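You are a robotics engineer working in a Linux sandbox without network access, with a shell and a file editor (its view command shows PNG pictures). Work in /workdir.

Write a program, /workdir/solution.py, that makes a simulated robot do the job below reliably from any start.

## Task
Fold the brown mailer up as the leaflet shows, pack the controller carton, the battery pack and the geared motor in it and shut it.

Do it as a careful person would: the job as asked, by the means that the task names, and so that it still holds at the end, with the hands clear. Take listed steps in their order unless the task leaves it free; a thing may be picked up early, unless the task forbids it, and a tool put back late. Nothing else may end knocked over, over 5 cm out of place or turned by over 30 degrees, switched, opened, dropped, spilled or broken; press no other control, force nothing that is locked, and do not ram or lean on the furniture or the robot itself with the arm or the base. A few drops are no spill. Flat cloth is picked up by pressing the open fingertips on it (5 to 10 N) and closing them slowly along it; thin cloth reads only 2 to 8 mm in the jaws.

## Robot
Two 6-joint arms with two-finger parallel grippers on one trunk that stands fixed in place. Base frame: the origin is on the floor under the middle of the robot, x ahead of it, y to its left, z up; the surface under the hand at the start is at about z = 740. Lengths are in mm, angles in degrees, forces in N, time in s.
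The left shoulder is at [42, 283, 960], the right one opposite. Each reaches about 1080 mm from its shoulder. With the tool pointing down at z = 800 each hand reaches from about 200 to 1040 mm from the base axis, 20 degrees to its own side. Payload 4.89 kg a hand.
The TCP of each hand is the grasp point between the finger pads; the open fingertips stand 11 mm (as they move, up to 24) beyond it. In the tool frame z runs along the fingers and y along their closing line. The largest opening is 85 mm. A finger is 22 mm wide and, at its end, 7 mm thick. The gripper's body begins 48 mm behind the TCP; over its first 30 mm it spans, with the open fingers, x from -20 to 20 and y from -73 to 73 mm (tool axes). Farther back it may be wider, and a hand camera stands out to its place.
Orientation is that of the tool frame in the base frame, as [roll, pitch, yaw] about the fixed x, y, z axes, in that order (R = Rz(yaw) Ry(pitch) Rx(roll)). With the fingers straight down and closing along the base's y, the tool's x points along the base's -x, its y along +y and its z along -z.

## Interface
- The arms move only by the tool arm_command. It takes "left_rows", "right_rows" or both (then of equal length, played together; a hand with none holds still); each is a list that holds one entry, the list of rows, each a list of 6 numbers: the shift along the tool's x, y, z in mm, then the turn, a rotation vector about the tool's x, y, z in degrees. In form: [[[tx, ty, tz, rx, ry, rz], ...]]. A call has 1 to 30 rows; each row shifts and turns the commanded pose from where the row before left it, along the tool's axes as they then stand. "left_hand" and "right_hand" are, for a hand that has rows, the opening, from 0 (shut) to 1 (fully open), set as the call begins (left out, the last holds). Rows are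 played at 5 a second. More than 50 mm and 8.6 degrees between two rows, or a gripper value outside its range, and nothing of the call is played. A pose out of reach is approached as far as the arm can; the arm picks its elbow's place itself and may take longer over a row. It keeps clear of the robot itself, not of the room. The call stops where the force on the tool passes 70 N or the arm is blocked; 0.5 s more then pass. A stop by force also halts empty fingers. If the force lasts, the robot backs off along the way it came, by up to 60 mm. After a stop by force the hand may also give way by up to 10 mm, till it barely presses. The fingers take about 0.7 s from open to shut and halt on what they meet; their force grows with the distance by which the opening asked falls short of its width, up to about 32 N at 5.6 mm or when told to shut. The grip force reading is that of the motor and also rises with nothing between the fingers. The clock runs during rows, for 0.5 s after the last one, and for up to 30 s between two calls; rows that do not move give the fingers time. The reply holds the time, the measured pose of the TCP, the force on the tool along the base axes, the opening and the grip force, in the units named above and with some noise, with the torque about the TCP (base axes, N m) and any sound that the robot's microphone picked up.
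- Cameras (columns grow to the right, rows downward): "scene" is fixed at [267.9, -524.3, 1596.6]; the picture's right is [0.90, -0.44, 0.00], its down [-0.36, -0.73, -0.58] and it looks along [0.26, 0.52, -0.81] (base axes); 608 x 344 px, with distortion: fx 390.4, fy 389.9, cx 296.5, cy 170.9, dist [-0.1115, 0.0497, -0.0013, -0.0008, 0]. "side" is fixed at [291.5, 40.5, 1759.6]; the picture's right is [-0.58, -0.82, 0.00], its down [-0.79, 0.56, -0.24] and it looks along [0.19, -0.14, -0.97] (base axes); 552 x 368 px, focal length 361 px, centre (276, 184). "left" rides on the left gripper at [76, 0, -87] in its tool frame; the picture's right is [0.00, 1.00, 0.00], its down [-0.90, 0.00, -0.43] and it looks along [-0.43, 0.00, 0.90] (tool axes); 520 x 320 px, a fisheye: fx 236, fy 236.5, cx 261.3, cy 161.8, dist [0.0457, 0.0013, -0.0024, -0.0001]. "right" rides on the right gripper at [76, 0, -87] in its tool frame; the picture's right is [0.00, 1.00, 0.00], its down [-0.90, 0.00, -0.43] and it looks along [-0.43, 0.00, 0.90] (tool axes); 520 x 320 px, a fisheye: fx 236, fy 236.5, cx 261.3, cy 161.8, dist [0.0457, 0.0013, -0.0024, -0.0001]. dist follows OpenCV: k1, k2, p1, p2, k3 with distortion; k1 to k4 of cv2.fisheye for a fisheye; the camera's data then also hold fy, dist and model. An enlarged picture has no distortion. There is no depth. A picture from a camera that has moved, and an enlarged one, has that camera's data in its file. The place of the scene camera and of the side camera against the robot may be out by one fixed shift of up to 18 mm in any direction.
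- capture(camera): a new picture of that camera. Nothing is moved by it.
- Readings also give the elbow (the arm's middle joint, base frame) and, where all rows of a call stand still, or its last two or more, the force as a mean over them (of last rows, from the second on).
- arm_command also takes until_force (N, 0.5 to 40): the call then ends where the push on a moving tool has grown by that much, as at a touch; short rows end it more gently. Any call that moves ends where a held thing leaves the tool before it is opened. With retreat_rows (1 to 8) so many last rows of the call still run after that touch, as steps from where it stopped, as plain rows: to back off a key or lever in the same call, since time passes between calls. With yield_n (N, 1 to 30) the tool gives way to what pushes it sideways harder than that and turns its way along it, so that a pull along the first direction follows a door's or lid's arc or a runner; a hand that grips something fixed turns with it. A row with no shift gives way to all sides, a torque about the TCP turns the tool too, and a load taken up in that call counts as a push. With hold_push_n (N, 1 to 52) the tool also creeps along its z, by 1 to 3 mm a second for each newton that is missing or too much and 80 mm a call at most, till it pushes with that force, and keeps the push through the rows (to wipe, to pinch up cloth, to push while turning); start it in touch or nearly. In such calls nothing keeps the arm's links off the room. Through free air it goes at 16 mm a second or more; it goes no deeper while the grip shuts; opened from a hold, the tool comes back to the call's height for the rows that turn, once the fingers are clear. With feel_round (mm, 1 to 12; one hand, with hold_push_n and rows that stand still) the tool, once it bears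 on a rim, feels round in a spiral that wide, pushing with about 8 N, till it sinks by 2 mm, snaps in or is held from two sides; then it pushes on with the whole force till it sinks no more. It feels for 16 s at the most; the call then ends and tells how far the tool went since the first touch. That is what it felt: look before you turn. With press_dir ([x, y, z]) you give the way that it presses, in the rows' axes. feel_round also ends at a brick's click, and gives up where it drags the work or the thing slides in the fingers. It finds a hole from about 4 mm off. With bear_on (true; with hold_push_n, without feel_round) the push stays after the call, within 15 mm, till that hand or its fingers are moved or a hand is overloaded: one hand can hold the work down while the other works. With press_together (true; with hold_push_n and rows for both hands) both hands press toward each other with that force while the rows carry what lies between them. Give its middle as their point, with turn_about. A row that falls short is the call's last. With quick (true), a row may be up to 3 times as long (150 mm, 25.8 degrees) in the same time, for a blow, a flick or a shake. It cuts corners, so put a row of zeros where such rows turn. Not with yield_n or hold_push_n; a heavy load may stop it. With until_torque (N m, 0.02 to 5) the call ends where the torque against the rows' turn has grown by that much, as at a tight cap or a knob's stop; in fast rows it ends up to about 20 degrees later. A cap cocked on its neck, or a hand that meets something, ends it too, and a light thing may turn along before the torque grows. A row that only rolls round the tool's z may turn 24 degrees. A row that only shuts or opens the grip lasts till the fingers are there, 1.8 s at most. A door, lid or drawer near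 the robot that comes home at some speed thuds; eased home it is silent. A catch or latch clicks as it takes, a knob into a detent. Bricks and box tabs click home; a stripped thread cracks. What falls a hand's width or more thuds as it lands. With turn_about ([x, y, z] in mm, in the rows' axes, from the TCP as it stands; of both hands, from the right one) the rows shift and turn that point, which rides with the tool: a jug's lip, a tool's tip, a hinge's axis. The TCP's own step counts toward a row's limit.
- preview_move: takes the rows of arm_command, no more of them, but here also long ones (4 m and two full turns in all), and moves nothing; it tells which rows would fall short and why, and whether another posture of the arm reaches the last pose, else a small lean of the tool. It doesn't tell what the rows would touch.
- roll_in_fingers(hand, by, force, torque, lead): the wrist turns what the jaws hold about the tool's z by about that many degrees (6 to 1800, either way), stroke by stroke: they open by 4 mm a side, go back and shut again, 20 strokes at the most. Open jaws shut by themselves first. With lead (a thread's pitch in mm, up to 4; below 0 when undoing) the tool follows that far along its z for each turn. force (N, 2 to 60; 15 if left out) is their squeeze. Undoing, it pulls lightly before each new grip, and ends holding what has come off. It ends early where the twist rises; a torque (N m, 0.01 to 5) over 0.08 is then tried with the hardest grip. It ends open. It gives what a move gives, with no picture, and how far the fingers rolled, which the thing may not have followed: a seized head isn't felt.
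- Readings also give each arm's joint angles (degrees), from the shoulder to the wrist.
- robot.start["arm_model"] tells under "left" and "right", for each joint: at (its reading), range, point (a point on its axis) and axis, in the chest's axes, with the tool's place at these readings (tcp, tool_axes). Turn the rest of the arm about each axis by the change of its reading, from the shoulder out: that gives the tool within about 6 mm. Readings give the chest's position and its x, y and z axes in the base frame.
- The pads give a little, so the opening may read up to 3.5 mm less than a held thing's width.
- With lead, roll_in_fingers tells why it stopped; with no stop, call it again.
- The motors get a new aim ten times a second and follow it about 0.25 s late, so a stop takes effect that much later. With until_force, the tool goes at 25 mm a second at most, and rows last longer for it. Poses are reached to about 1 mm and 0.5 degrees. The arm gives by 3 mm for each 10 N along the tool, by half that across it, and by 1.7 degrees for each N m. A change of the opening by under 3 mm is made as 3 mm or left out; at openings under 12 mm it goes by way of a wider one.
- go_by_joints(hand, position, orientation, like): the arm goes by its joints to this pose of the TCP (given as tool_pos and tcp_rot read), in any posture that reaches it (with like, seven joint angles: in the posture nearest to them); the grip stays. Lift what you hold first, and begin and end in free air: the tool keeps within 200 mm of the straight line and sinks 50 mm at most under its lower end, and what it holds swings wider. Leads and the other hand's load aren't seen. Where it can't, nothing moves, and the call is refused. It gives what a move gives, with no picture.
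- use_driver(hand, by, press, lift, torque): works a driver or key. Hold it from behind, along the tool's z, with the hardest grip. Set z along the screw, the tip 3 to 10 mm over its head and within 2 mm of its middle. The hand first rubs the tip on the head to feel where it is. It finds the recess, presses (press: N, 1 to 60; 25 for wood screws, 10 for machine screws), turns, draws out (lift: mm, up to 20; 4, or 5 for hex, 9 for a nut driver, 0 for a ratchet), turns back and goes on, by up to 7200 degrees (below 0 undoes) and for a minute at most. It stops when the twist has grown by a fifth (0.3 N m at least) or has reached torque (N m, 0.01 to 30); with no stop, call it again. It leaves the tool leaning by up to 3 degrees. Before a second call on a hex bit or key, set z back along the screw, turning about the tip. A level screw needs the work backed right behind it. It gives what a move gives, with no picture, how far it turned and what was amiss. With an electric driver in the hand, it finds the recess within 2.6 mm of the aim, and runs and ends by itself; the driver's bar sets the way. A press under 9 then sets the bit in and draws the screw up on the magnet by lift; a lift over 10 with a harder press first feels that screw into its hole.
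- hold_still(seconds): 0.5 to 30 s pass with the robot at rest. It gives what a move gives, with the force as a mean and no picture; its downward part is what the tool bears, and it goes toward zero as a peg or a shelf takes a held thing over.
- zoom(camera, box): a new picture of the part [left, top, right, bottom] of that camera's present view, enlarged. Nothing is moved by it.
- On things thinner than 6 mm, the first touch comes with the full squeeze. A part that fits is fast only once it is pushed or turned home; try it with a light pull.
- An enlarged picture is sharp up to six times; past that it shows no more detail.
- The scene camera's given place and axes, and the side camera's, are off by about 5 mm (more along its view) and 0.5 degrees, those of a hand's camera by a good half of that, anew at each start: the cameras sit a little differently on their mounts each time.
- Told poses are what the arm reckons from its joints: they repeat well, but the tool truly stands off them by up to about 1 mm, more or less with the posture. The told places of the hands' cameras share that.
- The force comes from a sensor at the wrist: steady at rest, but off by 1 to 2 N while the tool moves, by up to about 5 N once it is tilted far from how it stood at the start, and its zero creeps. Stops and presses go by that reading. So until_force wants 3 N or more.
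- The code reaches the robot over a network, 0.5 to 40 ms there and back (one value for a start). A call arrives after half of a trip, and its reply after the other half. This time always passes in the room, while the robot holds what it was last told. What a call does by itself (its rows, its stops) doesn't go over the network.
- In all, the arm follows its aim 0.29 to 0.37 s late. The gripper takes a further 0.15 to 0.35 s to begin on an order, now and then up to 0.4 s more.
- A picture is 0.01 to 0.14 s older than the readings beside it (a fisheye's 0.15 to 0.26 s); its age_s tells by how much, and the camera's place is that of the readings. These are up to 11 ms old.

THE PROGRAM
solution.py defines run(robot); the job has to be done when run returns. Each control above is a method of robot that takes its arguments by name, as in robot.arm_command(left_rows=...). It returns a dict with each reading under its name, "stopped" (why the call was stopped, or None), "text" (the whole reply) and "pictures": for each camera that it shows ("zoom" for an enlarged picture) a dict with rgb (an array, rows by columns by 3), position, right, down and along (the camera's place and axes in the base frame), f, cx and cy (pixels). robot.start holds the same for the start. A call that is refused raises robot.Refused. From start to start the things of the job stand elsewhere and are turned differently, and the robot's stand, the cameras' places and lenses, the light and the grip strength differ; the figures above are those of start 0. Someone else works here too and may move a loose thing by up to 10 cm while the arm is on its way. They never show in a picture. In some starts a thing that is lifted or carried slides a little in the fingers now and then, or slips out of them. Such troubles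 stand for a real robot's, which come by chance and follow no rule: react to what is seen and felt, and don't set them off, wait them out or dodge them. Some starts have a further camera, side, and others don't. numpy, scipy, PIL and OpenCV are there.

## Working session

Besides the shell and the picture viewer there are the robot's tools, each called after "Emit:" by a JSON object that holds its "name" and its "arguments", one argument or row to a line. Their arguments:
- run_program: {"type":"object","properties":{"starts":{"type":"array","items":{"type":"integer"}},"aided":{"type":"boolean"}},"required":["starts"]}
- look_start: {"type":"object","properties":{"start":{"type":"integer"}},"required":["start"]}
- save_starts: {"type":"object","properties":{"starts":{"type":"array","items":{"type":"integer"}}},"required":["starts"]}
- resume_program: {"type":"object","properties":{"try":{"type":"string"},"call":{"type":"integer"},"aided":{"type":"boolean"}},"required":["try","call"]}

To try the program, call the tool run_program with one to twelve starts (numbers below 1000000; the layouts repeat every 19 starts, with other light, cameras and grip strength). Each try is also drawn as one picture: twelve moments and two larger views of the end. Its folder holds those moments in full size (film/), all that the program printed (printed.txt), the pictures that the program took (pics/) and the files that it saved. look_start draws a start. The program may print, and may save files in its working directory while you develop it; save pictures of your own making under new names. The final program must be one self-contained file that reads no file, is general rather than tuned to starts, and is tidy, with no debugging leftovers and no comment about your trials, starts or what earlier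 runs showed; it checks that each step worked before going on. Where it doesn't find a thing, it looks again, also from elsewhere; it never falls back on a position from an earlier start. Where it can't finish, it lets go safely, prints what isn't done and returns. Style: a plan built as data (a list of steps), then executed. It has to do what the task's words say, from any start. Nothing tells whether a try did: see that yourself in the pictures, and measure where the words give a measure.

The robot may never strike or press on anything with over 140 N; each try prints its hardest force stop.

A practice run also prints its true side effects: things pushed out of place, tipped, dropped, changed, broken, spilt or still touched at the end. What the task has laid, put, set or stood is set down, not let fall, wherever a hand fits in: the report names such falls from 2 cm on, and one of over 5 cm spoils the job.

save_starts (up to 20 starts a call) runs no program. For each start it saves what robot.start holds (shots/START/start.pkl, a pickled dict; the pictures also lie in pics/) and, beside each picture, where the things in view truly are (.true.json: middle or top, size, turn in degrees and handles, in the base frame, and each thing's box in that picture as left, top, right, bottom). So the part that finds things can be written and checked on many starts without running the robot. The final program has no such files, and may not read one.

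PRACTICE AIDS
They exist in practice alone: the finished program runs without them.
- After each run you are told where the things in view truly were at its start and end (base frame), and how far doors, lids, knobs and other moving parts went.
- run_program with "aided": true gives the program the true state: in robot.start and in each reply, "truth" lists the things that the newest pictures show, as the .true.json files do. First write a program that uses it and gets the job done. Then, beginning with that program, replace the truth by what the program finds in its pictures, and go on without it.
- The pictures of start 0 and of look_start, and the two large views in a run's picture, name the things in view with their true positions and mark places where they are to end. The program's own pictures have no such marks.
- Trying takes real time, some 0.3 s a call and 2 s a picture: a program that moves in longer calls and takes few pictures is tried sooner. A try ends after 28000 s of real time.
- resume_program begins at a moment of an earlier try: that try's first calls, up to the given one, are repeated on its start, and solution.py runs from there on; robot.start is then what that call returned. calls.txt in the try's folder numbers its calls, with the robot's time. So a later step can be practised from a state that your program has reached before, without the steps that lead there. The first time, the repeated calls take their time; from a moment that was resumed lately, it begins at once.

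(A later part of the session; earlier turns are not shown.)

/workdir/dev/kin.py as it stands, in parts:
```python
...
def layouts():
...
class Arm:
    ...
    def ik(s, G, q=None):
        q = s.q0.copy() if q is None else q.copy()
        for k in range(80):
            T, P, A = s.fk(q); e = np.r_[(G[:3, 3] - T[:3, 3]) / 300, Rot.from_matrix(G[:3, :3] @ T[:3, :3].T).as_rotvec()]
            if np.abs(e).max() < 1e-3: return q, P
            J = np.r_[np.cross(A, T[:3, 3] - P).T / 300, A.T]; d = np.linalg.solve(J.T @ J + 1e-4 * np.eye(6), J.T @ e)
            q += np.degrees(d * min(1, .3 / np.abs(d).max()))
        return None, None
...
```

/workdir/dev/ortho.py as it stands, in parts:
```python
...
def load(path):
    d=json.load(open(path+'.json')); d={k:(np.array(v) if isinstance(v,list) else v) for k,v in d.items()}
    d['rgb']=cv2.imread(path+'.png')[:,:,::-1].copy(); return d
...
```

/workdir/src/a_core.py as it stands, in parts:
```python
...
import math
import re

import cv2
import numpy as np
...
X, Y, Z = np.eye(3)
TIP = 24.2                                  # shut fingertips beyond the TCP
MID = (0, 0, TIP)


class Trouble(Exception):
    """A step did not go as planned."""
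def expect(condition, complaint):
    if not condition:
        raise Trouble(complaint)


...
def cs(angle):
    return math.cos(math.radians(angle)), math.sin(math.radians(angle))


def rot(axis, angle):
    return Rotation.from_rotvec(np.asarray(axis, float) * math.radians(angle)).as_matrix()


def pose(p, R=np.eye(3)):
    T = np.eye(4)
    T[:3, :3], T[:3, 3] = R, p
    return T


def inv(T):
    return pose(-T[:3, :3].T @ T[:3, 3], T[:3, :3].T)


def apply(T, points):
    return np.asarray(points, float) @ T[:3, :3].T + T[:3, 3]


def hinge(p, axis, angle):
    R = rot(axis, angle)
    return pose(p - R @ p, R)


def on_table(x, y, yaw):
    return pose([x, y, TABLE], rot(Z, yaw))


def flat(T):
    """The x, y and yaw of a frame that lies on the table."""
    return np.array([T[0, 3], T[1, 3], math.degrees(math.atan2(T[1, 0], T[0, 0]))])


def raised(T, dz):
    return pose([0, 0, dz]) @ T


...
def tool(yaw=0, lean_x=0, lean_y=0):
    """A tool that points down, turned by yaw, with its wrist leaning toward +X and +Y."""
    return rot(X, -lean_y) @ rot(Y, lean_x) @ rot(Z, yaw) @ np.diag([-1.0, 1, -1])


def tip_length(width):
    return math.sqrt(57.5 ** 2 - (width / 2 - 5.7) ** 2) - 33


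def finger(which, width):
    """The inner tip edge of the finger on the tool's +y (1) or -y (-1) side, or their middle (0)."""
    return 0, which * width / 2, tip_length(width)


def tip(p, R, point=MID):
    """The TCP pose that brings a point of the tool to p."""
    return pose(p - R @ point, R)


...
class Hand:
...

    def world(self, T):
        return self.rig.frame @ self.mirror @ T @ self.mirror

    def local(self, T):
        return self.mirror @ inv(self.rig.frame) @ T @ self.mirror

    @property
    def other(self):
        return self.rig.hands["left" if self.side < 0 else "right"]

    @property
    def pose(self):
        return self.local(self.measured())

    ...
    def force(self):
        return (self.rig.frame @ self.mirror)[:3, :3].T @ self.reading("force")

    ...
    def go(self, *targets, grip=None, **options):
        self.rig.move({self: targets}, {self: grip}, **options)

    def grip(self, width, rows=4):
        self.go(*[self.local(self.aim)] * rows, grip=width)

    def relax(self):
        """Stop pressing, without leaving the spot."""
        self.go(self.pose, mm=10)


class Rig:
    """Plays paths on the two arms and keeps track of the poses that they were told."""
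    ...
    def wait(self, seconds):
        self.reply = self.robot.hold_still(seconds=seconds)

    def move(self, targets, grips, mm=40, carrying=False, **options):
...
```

View /workdir/pics/leaf.png

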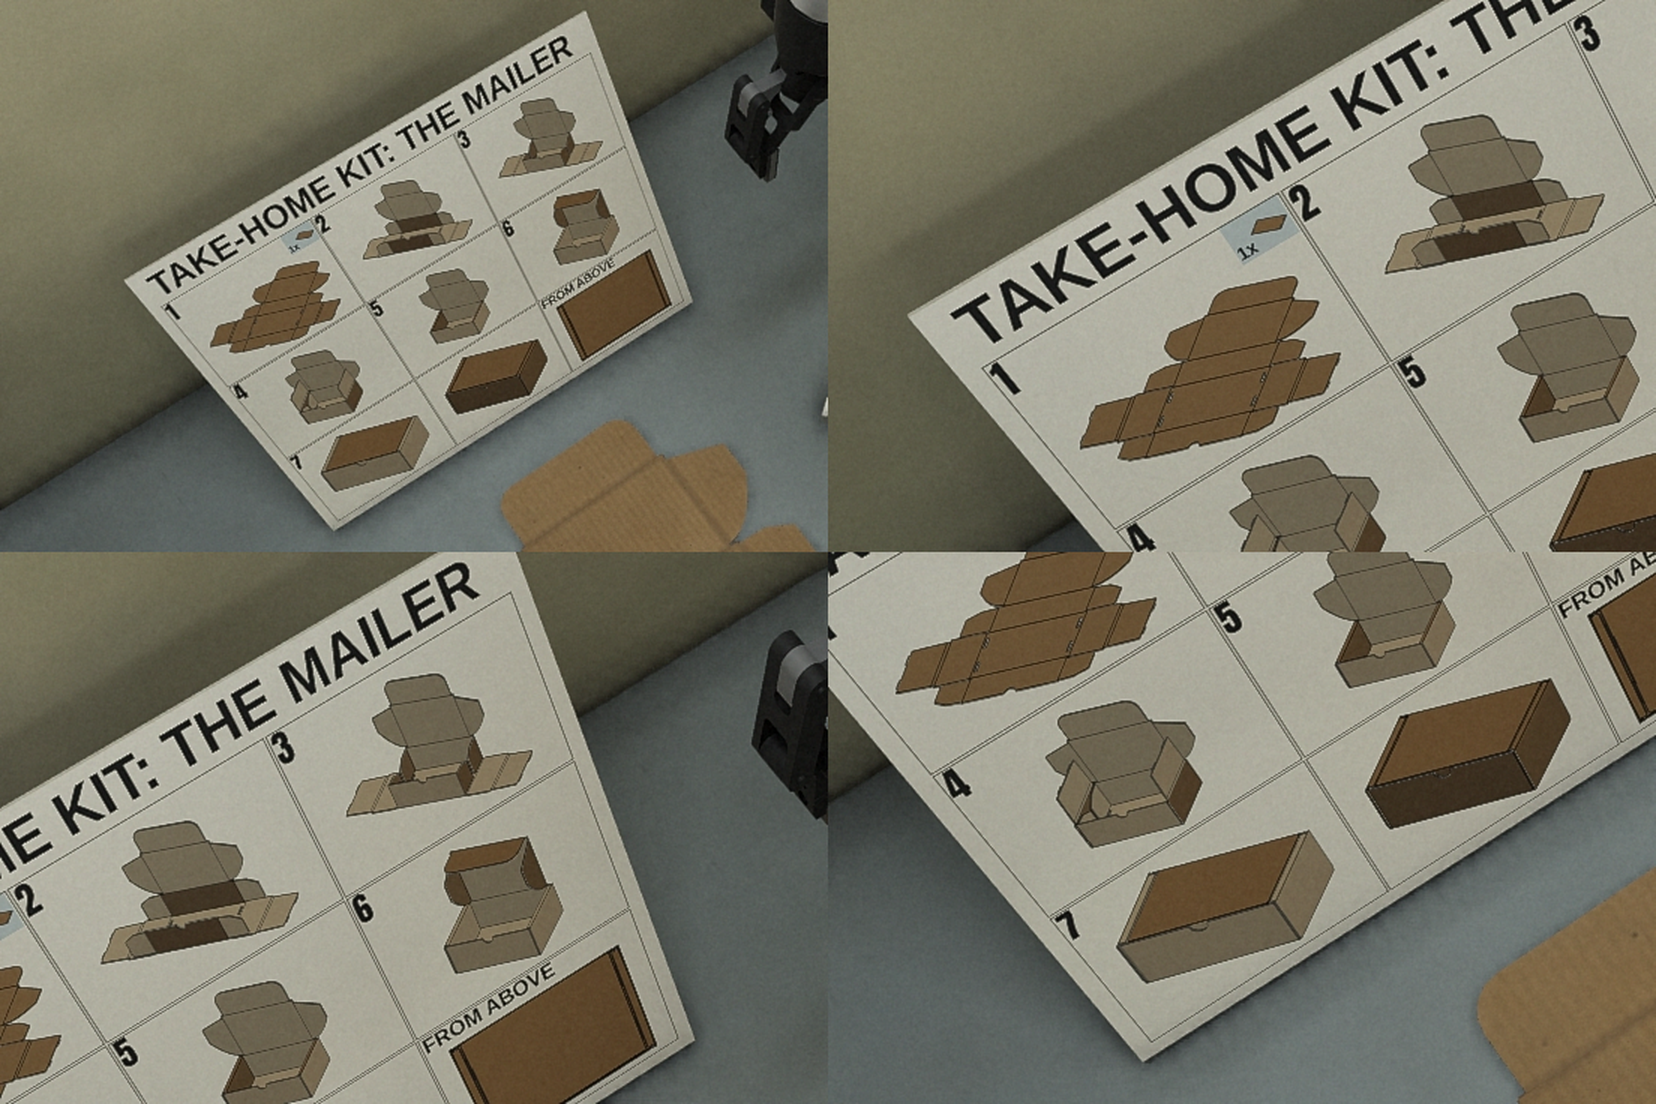

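View /workdir/pics/blank.png

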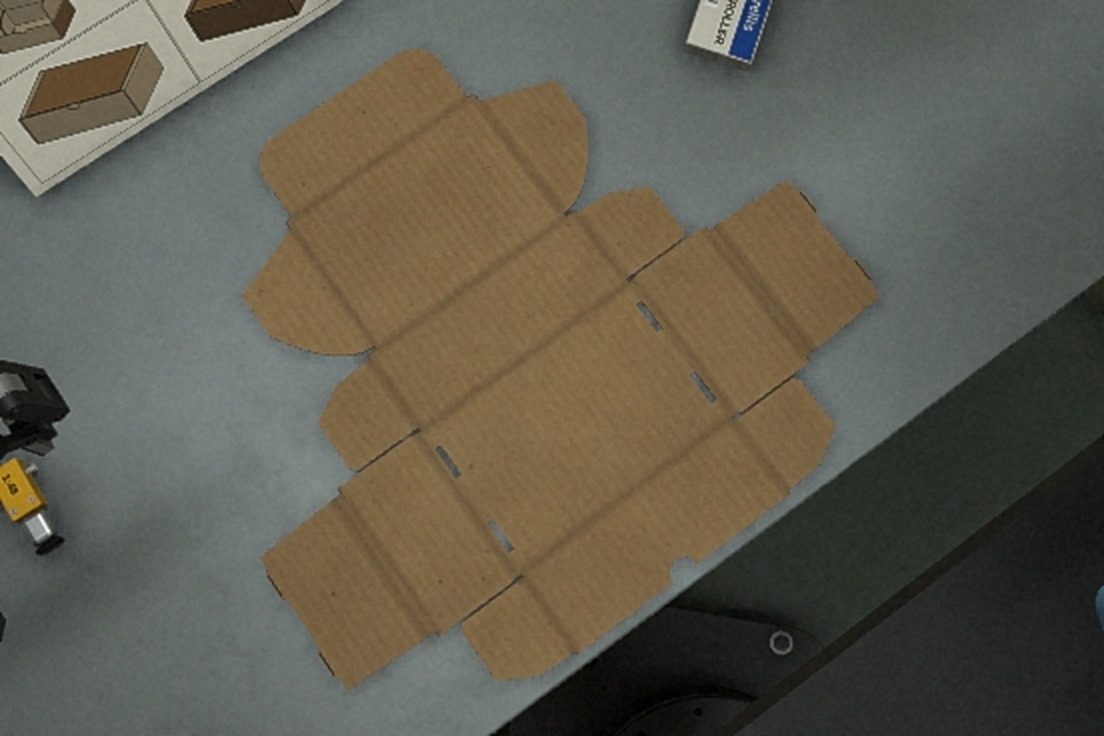

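```bash
cd /workdir; cat > src/c_steps.py <<'EOF'


# ---------------------------------------------------------------- front and back wall

def pinch(hand, what, thickness=CARD):
    hand.grip(0)
    expect(abs(hand.width - thickness) < 0.3 * thickness + 1.2, f"the {what} is not in the jaws")


def front_grip(z, y=45, x=-59):
    return tip((x, y, z), tool(-90, 0, 12))


def take_front_wall(hand, y=45):
    hand.go(front_grip(170, y + 50, -66), front_grip(95, y + 18, -66), grip=44)
    hand.go(front_grip(30, y + 4, -64), front_grip(9, y), mm=20)
    pinch(hand, "front wall")


def leave_front_wall(hand, y=45):
    hand.go(front_grip(8, y), mm=5)
    hand.go(*[front_grip(8, y)] * 3, front_grip(95, y + 18, -63), grip=36)


def lift_flap(hand, crease, out, length, y):
    """Raise a flat flap by the friction of a fingertip on its edge. Returns the felt error in X."""
    edge = (11 * out, 0, TIP)

    def at(r, z):
        return tip((crease + out * r, y, z), tool(-4, -2 * out), edge)

    for _ in range(3):
        hand.go(at(length + 6, 70), grip=0)
        hand.go(at(length + 6, 6), mm=25)
        hand.go(at(length + 4, -1), mm=4)
        idle, r = hand.force[0], length - 2
        for _ in range(5):
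            hand.go(at(r, -1), mm=2)
            push = out * (hand.force[0] - idle)
            if push > 11:
                break
            r -= min(3.5, (13 - push) / 2.5)
        error = out * (apply(hand.pose, edge)[0] - crease) - length
        arc = [(r - error + slack) * np.array(cs(angle)) for angle, slack in ((24, 1), (46, 0.5), (62, 0))]
        hand.go(*[at(error + dx, dz - 1) for dx, dz in arc])
        lifted = out * (hand.force[0] - idle) > 2.2
        hand.go(at(32, length + 6), at(length + 4, length + 4))
        if lifted:
            break
    return out * error


def fold_front_wall(job, hand):
    holder, y, near_edge = hand.other, -28, (-11, 0, TIP)

    def on_floor(z, dy=0):
        return tip((35, 30 + dy, z), tool(90, 0, 40), near_edge)

    holder.go(on_floor(170, 90), on_floor(60), grip=0)
    holder.go(on_floor(8), mm=20)
    holder.go(on_floor(-12), mm=4)
    expect(holder.force[2] > 10, "the floor is not under the finger")
    hand.go(tip((-130, 40, 170), tool(-4)))
    error = lift_flap(hand, -59, -1, 64.5, y) if job.folds["front wall"] < 18 else 0

    def at(x, z):
        return tip((x + error, y, z), tool(-4), near_edge)

    def arc(angle):
        return at(-59 - 45 * cs(angle)[0], 2.5 + 45 * cs(angle)[1])

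    hand.go(at(-128, 70), at(-126, 8), at(-116, 12), at(-105, 26), at(-88, 38), at(-72, 43), at(-57, 45),
            *map(arc, (110, 125, 135, 141)))
    job.rig.wait(5)
    hand.go(arc(115), at(-80, 48), at(-100, 90), at(-100, 150))
    holder.go(on_floor(3), on_floor(20), on_floor(170, 90))


def fold_back_wall(job, hand):
    """Lift the far end of the blank by the tuck flap and swing it over the back wall's crease."""
    holder, y = hand.other, 30
    take_front_wall(holder, y)
    job.rig.frame = job.lain @ pose([-30, 0, 0])           # room between the tuck flap and the leaflet
    holder.go(front_grip(9, y), front_grip(-1, y), mm=20)
    hand.go(tip((230, 40, 170), tool(-4)))
    if job.folds["tuck flap"] < 18:
        lift_flap(hand, 238.6, 1, 58, -y)

    def scoop(x, z):
        return tip((x, -y, z), tool(-90), finger(1, 64))

    def swing(wall, lid, lean=0):
        x, z = 65 * np.array(cs(wall)) + 114.6 * np.array(cs(wall + lid))
        return tip((59 + x, -y, 1.4 + z), tool(-90, -lean), (0, 0, TIP + 3.1))

    def on_flap(dy, z):
        return tip((-15, 146 + dy, z), tool(-90, 0, 35), (11, 0, tip_length(50)))

    hand.go(scoop(298, 70))
    hand.go(scoop(298, 40), scoop(298, 7), grip=64, mm=20)
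    hand.go(scoop(289, 9), scoop(281, 18), scoop(270, 26), scoop(262, 22))
    hand.go(raised(swing(0, 0), 3), grip=30, mm=6)
    hand.go(swing(0, 0), grip=0)
    pinch(hand, "tuck flap")
    leave_front_wall(holder, y)
    holder.go(on_flap(20, 93), on_flap(5, 33), on_flap(0, 8), grip=50, mm=25)
    holder.go(on_flap(0, -8), mm=4)
    hand.go(swing(0, 12), *[swing(wall, 25) for wall in range(0, 91, 10)])
    hand.go(*[swing(*at) for at in ((100, 25, 8), (110, 25, 16), (120, 22, 24), (128, 20, 30), (134, 18, 33), (139, 17, 35))])
    job.rig.wait(5)
    hand.go(*[swing(*at) for at in ((128, 18, 28), (118, 14, 20), (108, 10, 12), (98, 6, 5), (88, 3), (84, 0))])
    hand.grip(40)
    job.rig.move({hand: [raised(swing(84, 0), 110)], holder: [on_flap(0, 3), on_flap(30, 60)]}, {})


def slide_mailer(job, hand):
    take_front_wall(hand)
    job.rig.frame = job.workplace
    hand.go(front_grip(9), mm=20)
    leave_front_wall(hand)


# ---------------------------------------------------------------- ears and side walls

EAR_SWEEPS = (
    (tool(0, -12, 45), ((102, 141), (88, 139), (54, 134), (32, 120), (24, 97), (28.5, 78), (38, 60))),
    (tool(0, 10, 25), ((-92, 130), (-76, 130), (-52, 132), (-31, 122), (-19, 100), (-18.4, 80), (-27.7, 62))))


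def fold_ears(job, hand):
    take_front_wall(hand.other)
    hand.other.go(front_grip(-1), mm=4)
    for lean, sweep in EAR_SWEEPS:
        path = [tip((x, y, 26), lean) for x, y in sweep]
        hand.go(pose([0, 60, 80]) @ path[0], pose([0, 25, 8]) @ path[0], path[0], grip=0)
        hand.go(*path[1:], mm=16)
        job.rig.wait(4)
        hand.go(*path[-2:2:-1], pose([0, 30, 20]) @ path[3], pose([0, 70, 80]) @ path[3], mm=20)
    leave_front_wall(hand.other)


def upper(y, z, lean):
    """The open hand beside the mailer, placed by the tip of its inner, upper finger."""
    return tip((0, y, z), tool(0, -4, lean), finger(-1, 55))


def lower(y, z, lean=0, width=55):
    return tip((0, y, z), tool(0, -4, lean), finger(1, width))


RAISE_SIDE = [upper(*at) for at in ((173, 88, 40), (153, 100, 42), (131, 109, 44), (111, 112, 46), (92, 112, 48), (66, 102, 50))]


def get_under_side(job, hand, hold):
    """The other hand rolls the mailer, so that the side flap leaves the table and a finger fits under it."""
    def rolled(*angles):
        return [hinge(np.array([0, 94.0, 0]), X, -angle) @ hold for angle in angles]

    hand.go(upper(232, 130, 28), upper(232, 88, 28), grip=55)
    hand.other.go(*rolled(0, 7, 14, 20))
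    hand.go(upper(215, 88, 30), upper(203, 100, 33), mm=10)
    job.rig.move({hand.other: rolled(15, 10, 5, 0),
                  hand: [upper(195, 103, 35), upper(189, 101, 37), upper(181, 95, 38), RAISE_SIDE[0]]}, {})
    hand.other.go(raised(hold, -9), mm=4)


def crease_side(job, hand):
    take_front_wall(hand.other)
    get_under_side(job, hand, front_grip(9))
    hand.go(*RAISE_SIDE[1:5])
    job.rig.wait(2)
    hand.go(*RAISE_SIDE[3::-1], upper(200, 80, 36), upper(220, 150, 25))
    leave_front_wall(hand.other)


def wrap_side(job, hand):
    """Roll the raised flap over the ears, squeeze it double and draw its tabs down into the slots."""
    def squeeze(z):
        return lower(94.6, z, 0, 9.5)

    hand.go(*RAISE_SIDE[1:], *[lower(95.4, 50, lean) for lean in (46, 40, 33, 26, 19, 12, 6, 0)])
    for width, z in ((44, 38), (30, 32)):
        hand.go(*[lower(95.2, z, 0, width)] * 2, grip=width)
    for _ in range(3):
        clicks = job.rig.clicks
        for _ in range(6):
            hand.go(*[squeeze(31)] * 6, grip=0)
            if hand.width < 11:
                break
        expect(6 < hand.width < 11, "the side wall does not close over the ears")
        top = hand.pose[2, 3]
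        for z in (16, 12, 9, 6, 3):
            hand.go(squeeze(z), mm=5)
            if job.rig.clicks > clicks or hand.pose[2, 3] < top - 4:
                break
        hand.relax()
        hand.grip(30)
        hand.go(squeeze(92))
        if side_is_seated(hand):
            return
        hand.go(lower(103, 100, 0, 30), grip=30)
        hand.go(lower(103, 38, 0, 30), mm=20)
    raise Trouble("the side wall's tabs do not catch")


def side_is_seated(hand):
    """Press on the side wall: it stands 3 mm too high while its tabs rest on the floor."""
    def at(z):
        return tip((0, 88, z), tool(0, -4))

    hand.go(at(90), at(90), at(75), grip=0)
    hand.go(at(57), mm=3)
    height = apply(hand.pose, MID)[2]
    hand.go(at(70), at(100))
    return 64 < height < 68


def lean_lid_back(job, hand):
    def at(angle):
        return tip((46 + 100 * cs(angle)[1], -15, 66 + 100 * cs(angle)[0]), tool(0, -10, 30))

    hand.go(tip((-15, 90, 180), tool(-30, -10, 20)), at(-30), grip=0)
    hand.go(*map(at, (-15, 0, 15, 30, 42, 52)))
    job.rig.wait(2)
    hand.go(*map(at, (35, 15, -5, -25)))


def lock_first_side(job, hand):
    """The other hand holds front and back wall upright by their far ears while this side is wrapped."""
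    holder = hand.other

    def ear_tips(z):
        return tip((0, 90.5, z), tool(0, -3), (0, 0, TIP - 15))

    def on_ears(x, z, width):
        return tip((x, 90, z), tool(-90), finger(0, width))

    def on_floor(z, y=0):
        return tip((-18, y, z), tool(-44, 3, 27.5), (11, 7, TIP))

    holder.go(tip((-30, 130, 190), tool(-45, -7)), ear_tips(110), grip=30)
    hand.go(on_ears(-25, 180, 76), on_ears(-20, 140, 76), on_ears(0, 100, 76), on_ears(4, 74, 76), grip=76)
    hand.go(on_ears(4, 63, 76), mm=4)
    hand.go(*[on_ears(2, 60, 54)] * 2, grip=54)
    hand.go(*[on_ears(0, 53, 36)] * 2, grip=36)
    holder.go(ear_tips(35), mm=25)
    pinch(holder, "pair of ears", 2 * CARD)
    hand.go(on_ears(0, 75, 36), on_ears(-25, 140, 36))
    holder.go(ear_tips(19), mm=4)
    lean_lid_back(job, hand)

    # The walls now lean in. Pulling the ears up by a few millimetres opens them for the inner wall.
    hand.go(on_floor(110, 45), on_floor(40, 12), on_floor(10), mm=25)
    hand.go(on_floor(-21), mm=4)
    holder.relax()
    bottom = holder.pose[2, 3]
    for _ in range(12):
        missing = bottom + 6.3 - holder.pose[2, 3]
        if missing < 0.3:
            break
        holder.go(raised(holder.local(holder.aim), min(4, 1.2 * missing)), mm=4)
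    holder.go(raised(holder.pose, -1), mm=4)
    hand.go(on_floor(10), on_floor(40, 12), on_floor(110, 45), tip((-10, 200, 170), tool(0, -4, 25)), mm=25)

    hand.go(upper(215, 100, 36), upper(200, 80, 36), RAISE_SIDE[0], grip=55)
    wrap_side(job, hand)
    holder.grip(30)
    holder.go(ear_tips(125))


def lock_second_side(job, hand):
    holder = hand.other

    def on_wall(z):
        return tip((0, 90, z), tool(0, -4))

    holder.go(tip((-20, 130, 190), tool(-30, -4)), on_wall(100), on_wall(70), on_wall(32), grip=36)
    pinch(holder, "locked side wall", 9.5)
    get_under_side(job, hand, on_wall(32))
    wrap_side(job, hand)
    holder.relax()
    holder.grip(36)
    holder.go(on_wall(110))


# ---------------------------------------------------------------- wings, tuck flap and lid

NOSE = np.array([(x, side * y, z) for x in (-11, 11) for side in (-1, 1) for y, z in ((7, 0), (12.5, -8))])


def on_lid(opening, along, y=0, inward=0):
    """A point of the lid, which stands open by that angle."""
    c, s = cs(opening)
    return np.array([60.3 - along * c - inward * s, y, 66.4 + along * s - inward * c])


def lid_grip(opening, along=104.6, bend=0):
    """The pose that pinches the lid's end or, farther along, the bent tuck flap."""
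    beyond = max(0, along - 114.6)
    p = on_lid(opening, along - beyond + beyond * cs(bend)[0], 40, beyond * cs(bend)[1])
    return tip(p, tool(-90, opening - 90 - bend))


def take_lid(job, hand):
    opening = job.lid_opening
    hand.go(pose([0, 110, 40]) @ lid_grip(opening, 200), lid_grip(opening, 200), grip=70)
    hand.go(lid_grip(opening), mm=25)
    pinch(hand, "lid")
    return opening


def fold_wing(job, hand):
    holder = hand.other

    def on_wing(angle, gap=0, higher=0):
        c, s = cs(angle)
        normal = on_lid(88, 0, s, -c) - on_lid(88, 0)
        R = tool(0, np.interp(angle, [0, 60, 150], [12, 5, -16]), 28)
        reach = gap + 1.4 - (NOSE @ R.T @ normal).min()
        return tip(on_lid(88, 76 + higher, 82 + 38 * c, 38 * s) + reach * normal, R)

    opening = take_lid(job, holder)
    holder.go(*map(lid_grip, np.linspace(opening, 88, 5)), lid_grip(88, 101))
    hand.go(tip((60, 240, 200), tool(0, 5, 28)), on_wing(0, 22, 70), on_wing(0, 22), grip=0)
    hand.go(*map(on_wing, (*range(0, 136, 15), 146, 155)))
    job.rig.wait(4)
    hand.go(*map(on_wing, (140, 120, 100, 85, 70)), on_wing(70, 50, 20), tip((0, 240, 200), tool(0, 0, 20)))
    holder.go(*map(lid_grip, np.linspace(88, 112, 4)))
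    holder.go(*[lid_grip(112)] * 3, lid_grip(112, 200), grip=50)


def on_rim(z, dy=0):
    return tip((-25, 88.5 + dy, z), tool(-90, 0, 20), (-11, 0, TIP))


def hold_rim(hand):
    hand.go(on_rim(150, 30), on_rim(78), grip=0)
    hand.go(on_rim(60), mm=4)
    expect(hand.force[2] > 10, "the side wall is not under the finger")


def leave_rim(hand):
    hand.go(on_rim(75), on_rim(150, 30))


def fold_tuck_flap(job, hand):
    opening = take_lid(job, hand)
    hand.go(*map(lid_grip, np.linspace(opening, 103, 3)))
    hold_rim(hand.other)
    hand.go(*[lid_grip(103)] * 3, lid_grip(103, 134), grip=16)
    pinch(hand, "tuck flap")
    hand.go(*[lid_grip(103 + 30 * k, 134, 105 * k) for k in np.linspace(0, 1, 10)])
    hand.go(*[lid_grip(110 + 23 * k, 134, 52 + 53 * k) for k in np.linspace(1, 0, 5)])
    hand.go(*[lid_grip(110, 134, 52)] * 3, lid_grip(110, 200, 52), grip=30)
    leave_rim(hand.other)


def shut_lid(job, hand):
    """One finger pushes the lid down while the other steers the tuck flap in behind the front wall."""
    def heel(opening, from_end, lean, width, gap=0):
        return tip(on_lid(opening, 114.6 - from_end, 15, -1.4 - gap), tool(-90, lean), finger(1, width))

    def straddle(opening, bend, from_end, down_flap):
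        c, s = cs(bend)
        back = on_lid(opening, 114.6 - from_end, 15, -1.4)
        front = on_lid(opening, 114.6 + down_flap * c + 1.4 * s, 15, down_flap * s - 1.4 * c)
        width = np.linalg.norm(back - front)
        lean = math.degrees(math.atan2(front[2] - back[2], back[0] - front[0]))
        hand.go(*[tip((back + front) / 2, tool(-90, lean), finger(0, width))] * 2, grip=width)
        expect(np.linalg.norm(hand.force) < 15, "the lid jams")

    hold_rim(hand.other)
    start = max(job.lid_opening, 60)
    hand.go(raised(heel(start, 15, 12, 85, 20), 100), heel(start, 15, 20, 85, 20), grip=85)
    pushes = ((105, 20, 20), (95, 25, 20), (85, 25, 20), (76, 25, 20), (70, 25, 20), (65, 25, 20), (58, 26, 23), (52, 28, 26), (46, 30, 28))
    hand.go(*[heel(*push, 85) for push in pushes if push[0] < start])
    hand.go(*[heel(46, 30, 28, 64)] * 2, grip=64)
    for stage in ((46, 62, 36, 36), (46, 80, 40, 33), (45, 97, 40, 31), *[(opening, 112, 40, 30) for opening in (43, 34, 28, 23)]):
        straddle(*stage)
    hand.go(*[heel(22, 40, -12, 60)] * 2, grip=60)
    for opening, lean in ((14, -6), (7, 0)):
        hand.go(heel(opening, 36, lean, 60))
        expect(np.linalg.norm(hand.force) < 15, "the lid jams")
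    hand.go(heel(-3, 36, 4, 60), mm=4)
    job.rig.wait(3)
    hand.go(raised(hand.pose, 80))
    leave_rim(hand.other)
EOF
python - <<'EOF'
import numpy as np, sys
sys.path.insert(0,'/workdir/dev')
exec(open('/workdir/src/a_core.py').read())
RF=tool(-44,3,27.5)
print(min([np.array([i*11,j*7,TIP]) for i in (-1,1) for j in (-1,1)], key=lambda o:(RF@o)[2]))
print(tool(-90,20)[0,1], tool(-90,-12)[0,1], tip_length(85), tip_length(0), tip_length(50))
import pickle
s=pickle.load(open('/workdir/shots/0/start.pkl','rb'))
print(s['arm_model']['left'])
print({k:(v if k!='rgb' else v.shape) for k,v in s['pictures']['left'].items()})
EOF
grep -h "tf=" /workdir/runs/05[0-6]*/printed.txt | head -12 | cut -c1-260
```

```text
[11.   7.  24.2]
0.9396926207859083 0.9781476007338056 11.181557238286658 24.216780755299403 21.164194815394424
{'at': [7.41, -0.02, 0.0, 107.14, 107.15, 90.02, 7.43], 'range': [[-170.0, 170.0], [-95.0, 112.0], [0.0, 0.0], [2.0, 164.0], [-66.0, 273.0], [-170.0, 170.0], [-175.0, 175.0]], 'point': [[60.0, 420.0, 0.0], [42.2, 283.2, 0.0], [42.2, 283.2, 0.0], [59.0, 413.1, 425.0], [430.5, 364.8, 309.6], [414.1, 238.8, 309.6], [513.3, 226.0, 209.6]], 'axis': [[0.0, 0.0, -1.0], [0.1289, 0.9917, 0.0], [0.0, 0.0, 0.0], [0.1289, 0.9917, 0.0], [-0.1289, -0.9917, 0.0], [0.9917, -0.1289, 0.0003], [-0.0004, -0.0003, 1.0]], 'slides': [False, False, False, False, False, False, False], 'tcp': [513.3, 226.0, 67.5], 'tool_axes': [[-1.0, -0.0004, -0.0004], [-0.0004, 1.0, 0.0003], [0.0004, 0.0003, -1.0]]}
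{'position': array([ 436.9,  225.4, 1114.5]), 'right': array([-8.e-04,  1.e+00, -8.e-04]), 'down': array([0.9024, 0.0011, 0.4309]), 'along': array([ 4.309e-01, -4.000e-04, -9.024e-01]), 'f': 236.0, 'cx': 261.3, 'cy': 161.8, 'fy': 236.5, 'dist': array([ 0.0457,  0.0013, -0.0024, -0.0001]), 'model': 'fisheye', 'age_s': 0.198, 'rgb': (320, 520, 3)}
454 bent l(121,40,161) e[0 0 2] F[ 1 -2  4] w3 r(-24,-99,64) e[1 0 8] F[-1 -1 23] w0 | bw=88 fw=90 lbe=90 llw=87 lwt=90 l=-39 riw=86 rlw=87 row=90 rwt=94 tf=103 @1,-0,1,-0 t0
    bw=88.2 fw=89.5 lbe=89.5 llw=86.9 lwt=90.3 l=-38.7 riw=85.9 rlw=87.2 row=89.8 rwt=93.5 tf=102.9 []
457 let go r(-23,-99,64) e[2 0 8] F[ 0 -1 21] w0 | bw=90 fw=90 liw=90 llw=87 lwt=90 l=-15 riw=86 rlw=87 row=90 rwt=94 tf=51 @1,-0,1,-0 t0
    bw=90.3 fw=89.5 liw=89.6 llw=86.9 lwt=89.8 l=-14.6 riw=85.9 rlw=87.2 row=90.3 rwt=93.5 tf=50.8 []
461 (85, 25, 20) l(9,16,156) e[ 0  1 -2] F[1 1 2] w85 | bw=91 fw=90 liw=90 llw=87 lwt=90 l=3 riw=86 rlw=87 row=90 rwt=94 tf=51 @1,-0,1,-0 t0
462 (65, 25, 20) l(-21,16,149) e[ 0  1 -2] F[ 2 -1  2] w85 | bw=91 fw=90 liw=90 llw=87 lwt=90 l=23 riw=86 rlw=87 row=90 rwt=94 tf=51 @1,-0,1,-0 t0
463 (49, 25, 20) l(-42,16,136) e[ 0  1 -1] F[ 3 -1  2] w85 | bw=91 fw=90 lfe=90 llw=88 lwt=90 l=39 riw=86 rlw=89 row=90 rwt=94 tf=51 @1,-0,1,-0 t0
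465 (48, 62, 38, 38) l(-18,16,135) e[6 1 7] F[ 8  5 20] w78 | bw=91 fw=90 liw=90 llw=87 lwt=90 l=26 riw=86 rlw=87 row=90 rwt=94 tf=73 @1,-0,1,-0 t0
466 (47, 80, 40, 33) l(-14,16,132) e[5 1 9] F[ 4  6 23] w74 | bw=91 fw=90 liw=90 llw=87 lwt=90 l=26 riw=86 rlw=87 row=90 rwt=94 tf=82 @1,-0,1,-0 t0
468 (45, 97, 40, 31) l(-13,15,128) e[3 0 9] F[ 3  6 22] w70 | bw=91 fw=90 liw=90 llw=87 lwt=90 l=27 riw=86 rlw=87 row=90 rwt=94 tf=90 @1,-0,1,-0 t0
470 (43, 112, 40, 30) l(-10,15,125) e[4 0 9] F[ 3  7 23] w66 | bw=91 fw=90 liw=90 llw=87 lwt=90 l=27 riw=86 rlw=87 row=90 rwt=94 tf=98 @1,-0,1,-0 t0
471 34 l(-19,15,114) e[ 3  0 11] F[ 2  5 22] w66 | fw=90 lfe=90 liw=90 llw=87 lwt=90 l=36 riw=86 rlw=88 row=90 rwt=94 tf=98 @1,-0,1,-0 t0
```

```bash
cd /workdir; python - <<'EOF'
s=open('src/a_core.py').read()
s=s.replace('''    def world(self, T):
        return self.rig.frame @ self.mirror @ T @ self.mirror

    def local(self, T):
        return self.mirror @ inv(self.rig.frame) @ T @ self.mirror
''','''    def world(self, T):
        return self.rig.frame @ self.mirror @ T @ self.mirror

    def local(self, T):
        return self.mirror @ inv(self.rig.frame) @ T @ self.mirror

    def beside(self, frame, T):
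        """A pose that is written for another frame on the table, in the mailer's frame."""
        return self.local(frame) @ T
''')
s=s.replace('''MID = (0, 0, TIP)
''','''MID = (0, 0, TIP)
CARD = 2.8
''').replace("import re\n","import re\nfrom collections import namedtuple\n")
open('src/a_core.py','w').write(s)
s=open('src/c_steps.py').read()
s=s.replace("job.lain","job.mailer")
s=s.replace('''

# ---------------------------------------------------------------- wings, tuck flap and lid
''','''

# ---------------------------------------------------------------- the parts

def over(hand, frame, z, width):
    return hand.beside(frame, tip((0, 0, z), tool(), finger(0, width)))


def round_the_lid(p, z, width):
    """Waypoints from a point on the table to the side of the mailer, clear of its lid and wings."""
    y = math.copysign(max(240, abs(p[1])), p[1])
    return [tip((x, y, z), tool(), finger(0, width)) for x in (p[0], -10)] if p[0] > 20 and abs(p[1]) > 60 else []


def pick(job, part):
    """Take a part across its short side, after a close look. Returns the hand that has it."""
    hand = job.hand_for(part)
    for _ in range(3):
        aimed = job.parts[part]
        hand.go(over(hand, aimed, 270, 85), over(hand, aimed, 135, 85), grip=85)
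        found = job.see_part(part, hand)
        if np.linalg.norm((found - aimed)[:2, 3]) < 30:
            break
    hand.go(over(hand, found, 90, part.width), over(hand, found, 32, part.width), grip=min(85, part.width + 34))
    hand.go(over(hand, found, 5, part.width), mm=5, until_force=8)
    expect(hand.pose[2, 3] < tip_length(part.width) + 9, f"a finger has come down on the {part.name}")
    hand.grip(0, 5)
    expect(abs(hand.width - part.width) < 4.5, f"the {part.name} is not in the jaws")
    job.carried = hand, part
    carry(job, over(hand, found, 35, part.width))
    return hand


def carry(job, *path):
    hand, part = job.carried
    for target in path:
        hand.go(target, carrying=True)
        expect(hand.width > part.width - 6, f"the {part.name} has slipped out")


def set_down(job):
    hand, part = job.carried
    hand.go(raised(hand.pose, tip_length(part.width) + 2 - hand.pose[2, 3]), mm=3, until_force=5)
    hand.grip(part.width + 9, 3)
    job.carried = None
    hand.go(raised(hand.pose, 30))


def make_room(job, _):
    """Lay aside the parts that the mailer would meet on its way to the workplace."""
    for part in PARTS:
        if job.in_the_way(job.parts[part]):
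            spot = job.free_spot(part)
            hand = pick(job, part)
            carry(job, over(hand, spot, 35, part.width), over(hand, spot, 12, part.width))
            set_down(job)
            job.parts[part] = spot
            hand.go(over(hand, spot, 270, 85))
            job.stand_back()


def pack(job, part):
    """Set a part down near the middle, where the gripper has room, and push it over to its place."""
    hand = pick(job, part)
    start, y = hand.pose[:3, 3], hand.side * part.y

    def at(y, z, width=part.width):
        return tip((4, y, z), tool(), finger(0, width))

    if abs(start[1]) > 100:
        side = math.copysign(165, start[1])
        carry(job, *round_the_lid(start, 35, part.width), at(side, 35), at(side, 92))
    else:
        carry(job, raised(hand.pose, 57))
    carry(job, at(y, 92), at(y, 16))
    set_down(job)
    if part.push:
        away = math.copysign(1, y)
        behind = y - away * (part.width / 2 + 18)
        hand.go(*[at(behind, 35, 0)] * 4, at(behind, 9, 0), grip=0)
        hand.go(at(away * part.push, 9, 0), mm=6)
        hand.go(at(away * (part.push - 8), 12, 0), at(behind, 60, 0))
    hand.go(at(y, 135, 85))
    hand.grip(85)
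    job.see_part(part, hand)
    hand.go(at(y, 260, 85))
    expect(job.is_packed(part), f"the {part.name} is not in the mailer")


# ---------------------------------------------------------------- wings, tuck flap and lid
''')
open('src/c_steps.py','w').write(s)
EOF
cat > src/b_eyes.py <<'EOF'


Part = namedtuple("Part", "name length width y push")
CARTON = Part("controller carton", 74, 50, -15, 10)
BATTERY = Part("battery pack", 68, 33, 25, 25)
MOTOR = Part("geared motor", 66, 22.5, 7.5, None)
PARTS = CARTON, BATTERY, MOTOR
EOF
cat > src/d_job.py <<'EOF'


# ---------------------------------------------------------------- the job

LOOKOUT = tip((0, 160, 310), tool(-90, 0, 22))


class Job:
    """What is known of the mailer and the parts, and the looks that keep it up to date."""

    def __init__(self, robot):
        self.rig = Rig(robot)
        self.mailer = None
        self.folds = {}
        self.parts = {}
        self.carried = None

    @property
    def lid_opening(self):
        return 180 - self.folds["back wall"] - self.folds["lid"]

    @property
    def workplace(self):
        """The nearest place where both hands reach all round the mailer."""
        x, y, yaw = flat(self.mailer)
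        return on_table(max(x, 485), np.clip(y, -60, 60), np.clip(yaw, -6, 6))

    def in_the_way(self, place):
        start, end = flat(self.mailer), flat(self.workplace)
        for share in np.linspace(0, 1, 11):
            x, y, _ = apply(inv(on_table(*start + share * (end - start))), place[:3, 3])
            if -120 < x < (260 if share == 1 else 130) and abs(y) < 273:
                return True
        return False

    def free_spot(self, part):
        here = self.parts[part][:3, 3]
        side = np.sign(apply(inv(self.mailer), here)[1])
        x, y, _ = flat(self.workplace)
        spots = [on_table(x + dx, y + side * dy, 0) for dx in (-40, 20, 80, 140) for dy in (310, 360, 410)]
        spots = [spot for spot in spots if not self.in_the_way(spot) and
                 all(np.linalg.norm((spot - place)[:2, 3]) > 110 for other, place in self.parts.items() if other != part)]
        expect(spots, f"there is no room for the {part.name}")
        return min(spots, key=lambda spot: np.linalg.norm(spot[:3, 3] - here))

    def hand_for(self, part):
        """The hand on the part's side, unless the part lies too close to that arm's shoulder."""
        x, y, _ = flat(self.parts[part])
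        hand = self.rig.hands["left" if y > flat(self.mailer)[1] else "right"]
        return hand if math.hypot(x - 60, y - hand.side * 420) > 290 else hand.other

    def is_packed(self, part):
        x, y, _ = apply(inv(self.mailer), self.parts[part][:3, 3])
        return abs(x) < 50 and abs(y) < 75

    def stand_back(self):
        x, y, _ = flat(self.rig.frame)
        station = on_table(np.clip(x, 430, 640), np.clip(y, -100, 100), 0)
        hands = self.rig.hands.values()
        self.rig.move({hand: [hand.beside(station, LOOKOUT)] * 3 for hand in hands}, dict.fromkeys(hands, 0))

    def let_go(self):
        """Put down or release whatever is held, and draw both hands back along their fingers."""
        for hand in self.rig.hands.values():
            hand.relax()
        if self.carried:
            hand, part = self.carried
            if hand.width > part.width - 6:
                set_down(self)
            self.carried = None
        for hand in self.rig.hands.values():
            if 1.5 < hand.width < 20:
                hand.grip(hand.width + 22)
            if hand.pose[2, 3] < 280:
                back = hand.pose @ pose([0, 0, -70])
                hand.go(back, raised(back, max(0, 280 - back[2, 3])), mm=25)


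Step = namedtuple("Step", "name action subject folds")
EOF
cat > dev/dry.py <<'EOF'
"""Kinematic dry run of the steps."""
import sys; sys.path.insert(0,'/workdir/dev')
import kin, numpy as np
G={}
exec(''.join(open(f'/workdir/src/{n}.py').read() for n in ('a_core','b_eyes','c_steps','d_job')),G)
globals().update({k:v for k,v in G.items() if not k.startswith('__')})
G['expect']=lambda *a:None
G['side_is_seated_']=G['side_is_seated']; G['side_is_seated']=lambda h:(G['side_is_seated_'](h),True)[1]
class Fake:
    def __init__(s,start):
        s.start=dict(start); s.r=s.start; s.log=[]
        s.T={h:pose(start[h+'_tool_pos'],Rotation.from_euler('xyz',start[h+'_tcp_rot'],degrees=True).as_matrix()) for h in('left','right')}
    def arm_command(s,**o):
        r=dict(s.r,stopped=None,text='click')
        for h in('left','right'):
            for row in o.get(h+'_rows',[[]])[0]:
                s.T[h]=s.T[h]@pose(row[:3],rot(row[3:],1)); s.log.append((h,s.T[h]))
            r[h+'_tool_pos']=s.T[h][:3,3]; r[h+'_tcp_rot']=Rotation.from_matrix(s.T[h][:3,:3]).as_euler('xyz',degrees=True)
            if h+'_hand' in o: r[h+'_gripper_width']=o[h+'_hand']*85
        s.r=r; return r
    def hold_still(s,seconds): return s.r
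L=kin.layouts()
import warnings; warnings.simplefilter('ignore')
def wrist(h,T):
    """Elbow angle by closed form."""
    sg=1 if h=='left' else -1
    W=T[:3,3]-T[:3,2]*242; d=(W-[60,sg*420,960])*[1,sg,1]; z=T[:3,2]*[1,sg,1]
    r=np.hypot(*d[:2])
    if r<135: return 179,0,W
    az=np.arctan2(d[1],d[0])+np.arcsin(134/r); u=np.array([np.cos(az),np.sin(az),0]); n=np.array([-np.sin(az),np.cos(az),0])
    a=np.cross(z,n); s=np.linalg.norm(a); a/=s
    if a@u<0: a=-a
    P=d+134*n-100*a; D=np.linalg.norm(P)
    c=(D*D-425**2-392**2)/(2*425*392)
    return (np.degrees(np.arccos(c)) if abs(c)<=1 else (-(D-817) if c>1 else 179)),np.degrees(np.arcsin(min(1,s))),W
def trial(start,M,f,sub,folds,parts=None):
    rb=Fake(start); j=Job(rb); j.mailer=M; j.rig.frame=M; j.folds=folds; j.parts=parts or {}
    j.see_part=lambda p,h:j.parts[p]
    j.stand_back(); rb.log=[]
    f(j,j.rig.hands.get(sub,sub) if isinstance(sub,str) else sub); j.stand_back()
    E=np.array([wrist(h,T)[:2] for h,T in rb.log]); return E[:,0].min(),E[:,0].max(),E[:,1].min()
F0={'front wall':0,'tuck flap':0,'back wall':90,'lid':-26}
if __name__=='__main__':
    s=L[0][2]; A=kin.Arm(s,'right'); T=pose([500,-100,800],tool(20,10,-30)); print(A.ik(T)[0],wrist('right',T)[:2])
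    for i,(M,T,s) in L.items():
        print(i,flat(M).round(),*[f"{f.__name__[5:9]}-{h[0]}:{'%.0f..%.0f s%.0f'%trial(s,M,f,h,F0)}" for f in(fold_front_wall,fold_back_wall,slide_mailer) for h in('left','right')],sep='  ')
EOF
python dev/dry.py
```

```text
[  7.7  25.8 120.  138.7  59.2 -16.9] (np.float64(119.96917320010853), np.float64(59.24798152120879))
0  [381. -74.   0.]  fron-l:106..143 s50  fron-r:112..137 s51  back-l:64..159 s57  back-r:85..151 s55  _mai-l:107..129 s68  _mai-r:107..147 s68
1  [333.  34.  20.]  fron-l:113..131 s50  fron-r:114..159 s51  back-l:100..145 s55  back-r:69..179 s55  _mai-l:108..146 s68  _mai-r:108..137 s68
2  [572. -88.  15.]  fron-l:80..104 s51  fron-r:94..124 s55  back-l:14..124 s57  back-r:34..142 s59  _mai-l:95..110 s68  _mai-r:95..120 s68
3  [387.  27.  12.]  fron-l:113..129 s50  fron-r:113..147 s50  back-l:85..144 s55  back-r:64..166 s55  _mai-l:108..141 s68  _mai-r:108..134 s68
4  [ 507. -258.   43.]  fron-l:37..109 s66  fron-r:99..148 s68  back-l:-12..133 s57  back-r:77..165 s55  _mai-l:82..118 s68  _mai-r:104..130 s68
5  [405.  19. -32.]  fron-l:115..152 s62  fron-r:103..122 s52  back-l:62..165 s65  back-r:88..137 s55  _mai-l:109..132 s68  _mai-r:109..132 s68
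6  [403. -55.  16.]  fron-l:103..129 s51  fron-r:113..142 s55  back-l:75..143 s55  back-r:73..159 s60  _mai-l:107..129 s68  _mai-r:107..140 s68
7  [402. -89. -13.]  fron-l:103..149 s50  fron-r:109..133 s50  back-l:47..167 s55  back-r:89..137 s55  _mai-l:107..124 s68  _mai-r:107..147 s68
8  [682.  34.  16.]  fron-l:68..100 s50  fron-r:73..107 s51  back-l:-38..104 s56  back-r:-121..124 s56  _mai-l:86..105 s68  _mai-r:86..94 s68
9  [ 445. -110.  -25.]  fron-l:97..151 s50  fron-r:98..130 s50  back-l:10..169 s55  back-r:89..127 s55  _mai-l:107..119 s68  _mai-r:107..144 s68
10  [399. 136. -15.]  fron-l:111..148 s60  fron-r:90..134 s52  back-l:84..162 s65  back-r:63..151 s55  _mai-l:107..147 s68  _mai-r:107..120 s68
11  [424.  11. -23.]  fron-l:115..146 s55  fron-r:105..123 s51  back-l:59..163 s60  back-r:82..135 s55  _mai-l:109..131 s68  _mai-r:109..132 s68
12  [ 373. -113.  -24.]  fron-l:103..161 s50  fron-r:105..135 s50  back-l:40..179 s55  back-r:102..130 s55  _mai-l:107..122 s68  _mai-r:107..152 s68
13  [378. -56.  21.]  fron-l:103..130 s51  fron-r:113..147 s58  back-l:83..146 s55  back-r:76..163 s63  _mai-l:107..131 s68  _mai-r:107..142 s68
14  [481.  49. -36.]  fron-l:108..142 s67  fron-r:91..114 s55  back-l:52..155 s67  back-r:75..129 s55  _mai-l:107..130 s68  _mai-r:107..122 s68
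15  [401. -99.   2.]  fron-l:100..140 s50  fron-r:111..139 s52  back-l:57..155 s57  back-r:83..148 s56  _mai-l:107..124 s68  _mai-r:107..147 s68
16  [326.   4.  11.]  fron-l:115..139 s50  fron-r:116..153 s51  back-l:92..155 s55  back-r:79..172 s55  _mai-l:109..144 s68  _mai-r:109..142 s68
17  [360.  31. -18.]  fron-l:114..150 s55  fron-r:109..133 s50  back-l:76..168 s59  back-r:87..146 s55  _mai-l:108..142 s68  _mai-r:108..136 s68
18  [385.  22.  -6.]  fron-l:115..141 s51  fron-r:112..136 s50  back-l:75..159 s55  back-r:76..152 s56  _mai-l:109..140 s68  _mai-r:109..136 s68
```

```bash
cd /workdir; cat > dev/dry2.py <<'EOF'
from dry import *
s=L[0][2]
fs=[fold_ears,crease_side,lock_first_side,lock_second_side,fold_wing,fold_tuck_flap,shut_lid]
print('x y yaw', *[f.__name__ for f in fs])
for x,y,yaw in [(450,0,0),(485,0,0),(485,60,0),(485,60,6),(485,60,-6),(485,120,0),(520,0,0),(520,100,0),(570,60,0),(570,120,0),(620,0,0),(620,60,6),(620,60,-6),(680,0,0)]:
    M=on_table(x,y,yaw)
    print(f'{x} {y:3d} {yaw:2d}',*[' '.join('%3.0f..%3.0f'%trial(s,M,f,h,F0)[:2] for h in('left','right')) for f in fs],sep=' | ')
EOF
cd dev; python dry2.py
```

```text
x y yaw fold_ears crease_side lock_first_side lock_second_side fold_wing fold_tuck_flap shut_lid
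450   0  0 | 113..145 113..145 | 113..143 113..143 | 112..143 112..143 | 113..143 113..143 |  56..133  56..133 |  56..134  56..134 |  80..134  80..134
485   0  0 | 109..139 109..139 | 109..138 109..138 | 107..138 107..138 | 109..138 109..138 |  46..128  46..128 |  46..129  46..129 |  74..129  74..129
485  60  0 | 107..140 107..137 | 107..138 107..140 | 107..138 100..137 | 107..138 107..136 |  35..133  54..123 |  54..126  35..133 |  81..129  66..133
485  60  6 | 107..146 107..134 | 107..144 107..142 | 107..144  98..131 | 107..144 107..136 |  26..135  59..121 |  59..126  26..136 |  82..128  63..136
485  60 -6 | 107..136 107..143 | 107..132 107..143 | 107..133 103..143 | 107..133 107..142 |  43..131  50..126 |  50..126  43..130 |  79..130  68..130
485 120  0 | 104..142 104..138 | 104..138 104..143 | 102..139  93..134 | 102..139 102..137 |  16..136  61..118 |  61..132  16..136 |  86..136  56..136
520   0  0 | 105..134 105..134 | 105..133 105..133 | 101..133 101..133 | 105..133 105..133 |  35..124  35..124 |  35..124  35..124 |  68..124  68..124
520 100  0 | 100..136 100..131 | 100..133 100..137 | 100..133  90..130 | 100..133 100..130 |  -9..130  49..115 |  49..126  -9..130 |  78..130  52..130
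570  60  0 |  96..127  96..124 |  96..125  96..127 |  96..125  87..123 |  96..125  96..123 | -30..121  24..112 |  24..115 -30..121 |  65..119  47..121
570 120  0 |  93..128  93..126 |  93..125  93..130 |  90..125  80..121 |  91..125  91..123 | -59..124  35..107 |  35..121 -59..123 |  71..126  34..123
620   0  0 |  91..117  91..117 |  91..116  91..116 |  84..116  84..116 |  91..116  91..116 | -47..109 -47..109 | -47..109 -47..109 |  43..109  43..109
620  60  6 |  88..124  88..115 |  88..123  88..122 |  88..123  74..109 |  88..123  88..116 | -88..116 -11..102 | -11..108 -88..116 |  55..112  24..116
620  60 -6 |  88..114  88..122 |  88..113  88..122 |  86..111  81..122 |  88..111  88..121 | -54..110 -38..107 | -38..108 -54..109 |  50..114  36..109
680   0  0 |  87..107  87..107 |  87..106  87..106 |  72..106  72..106 |  87..106  87..106 | -99.. 99 -99.. 99 | -99.. 99 -99.. 99 |  14.. 99  14.. 99
```

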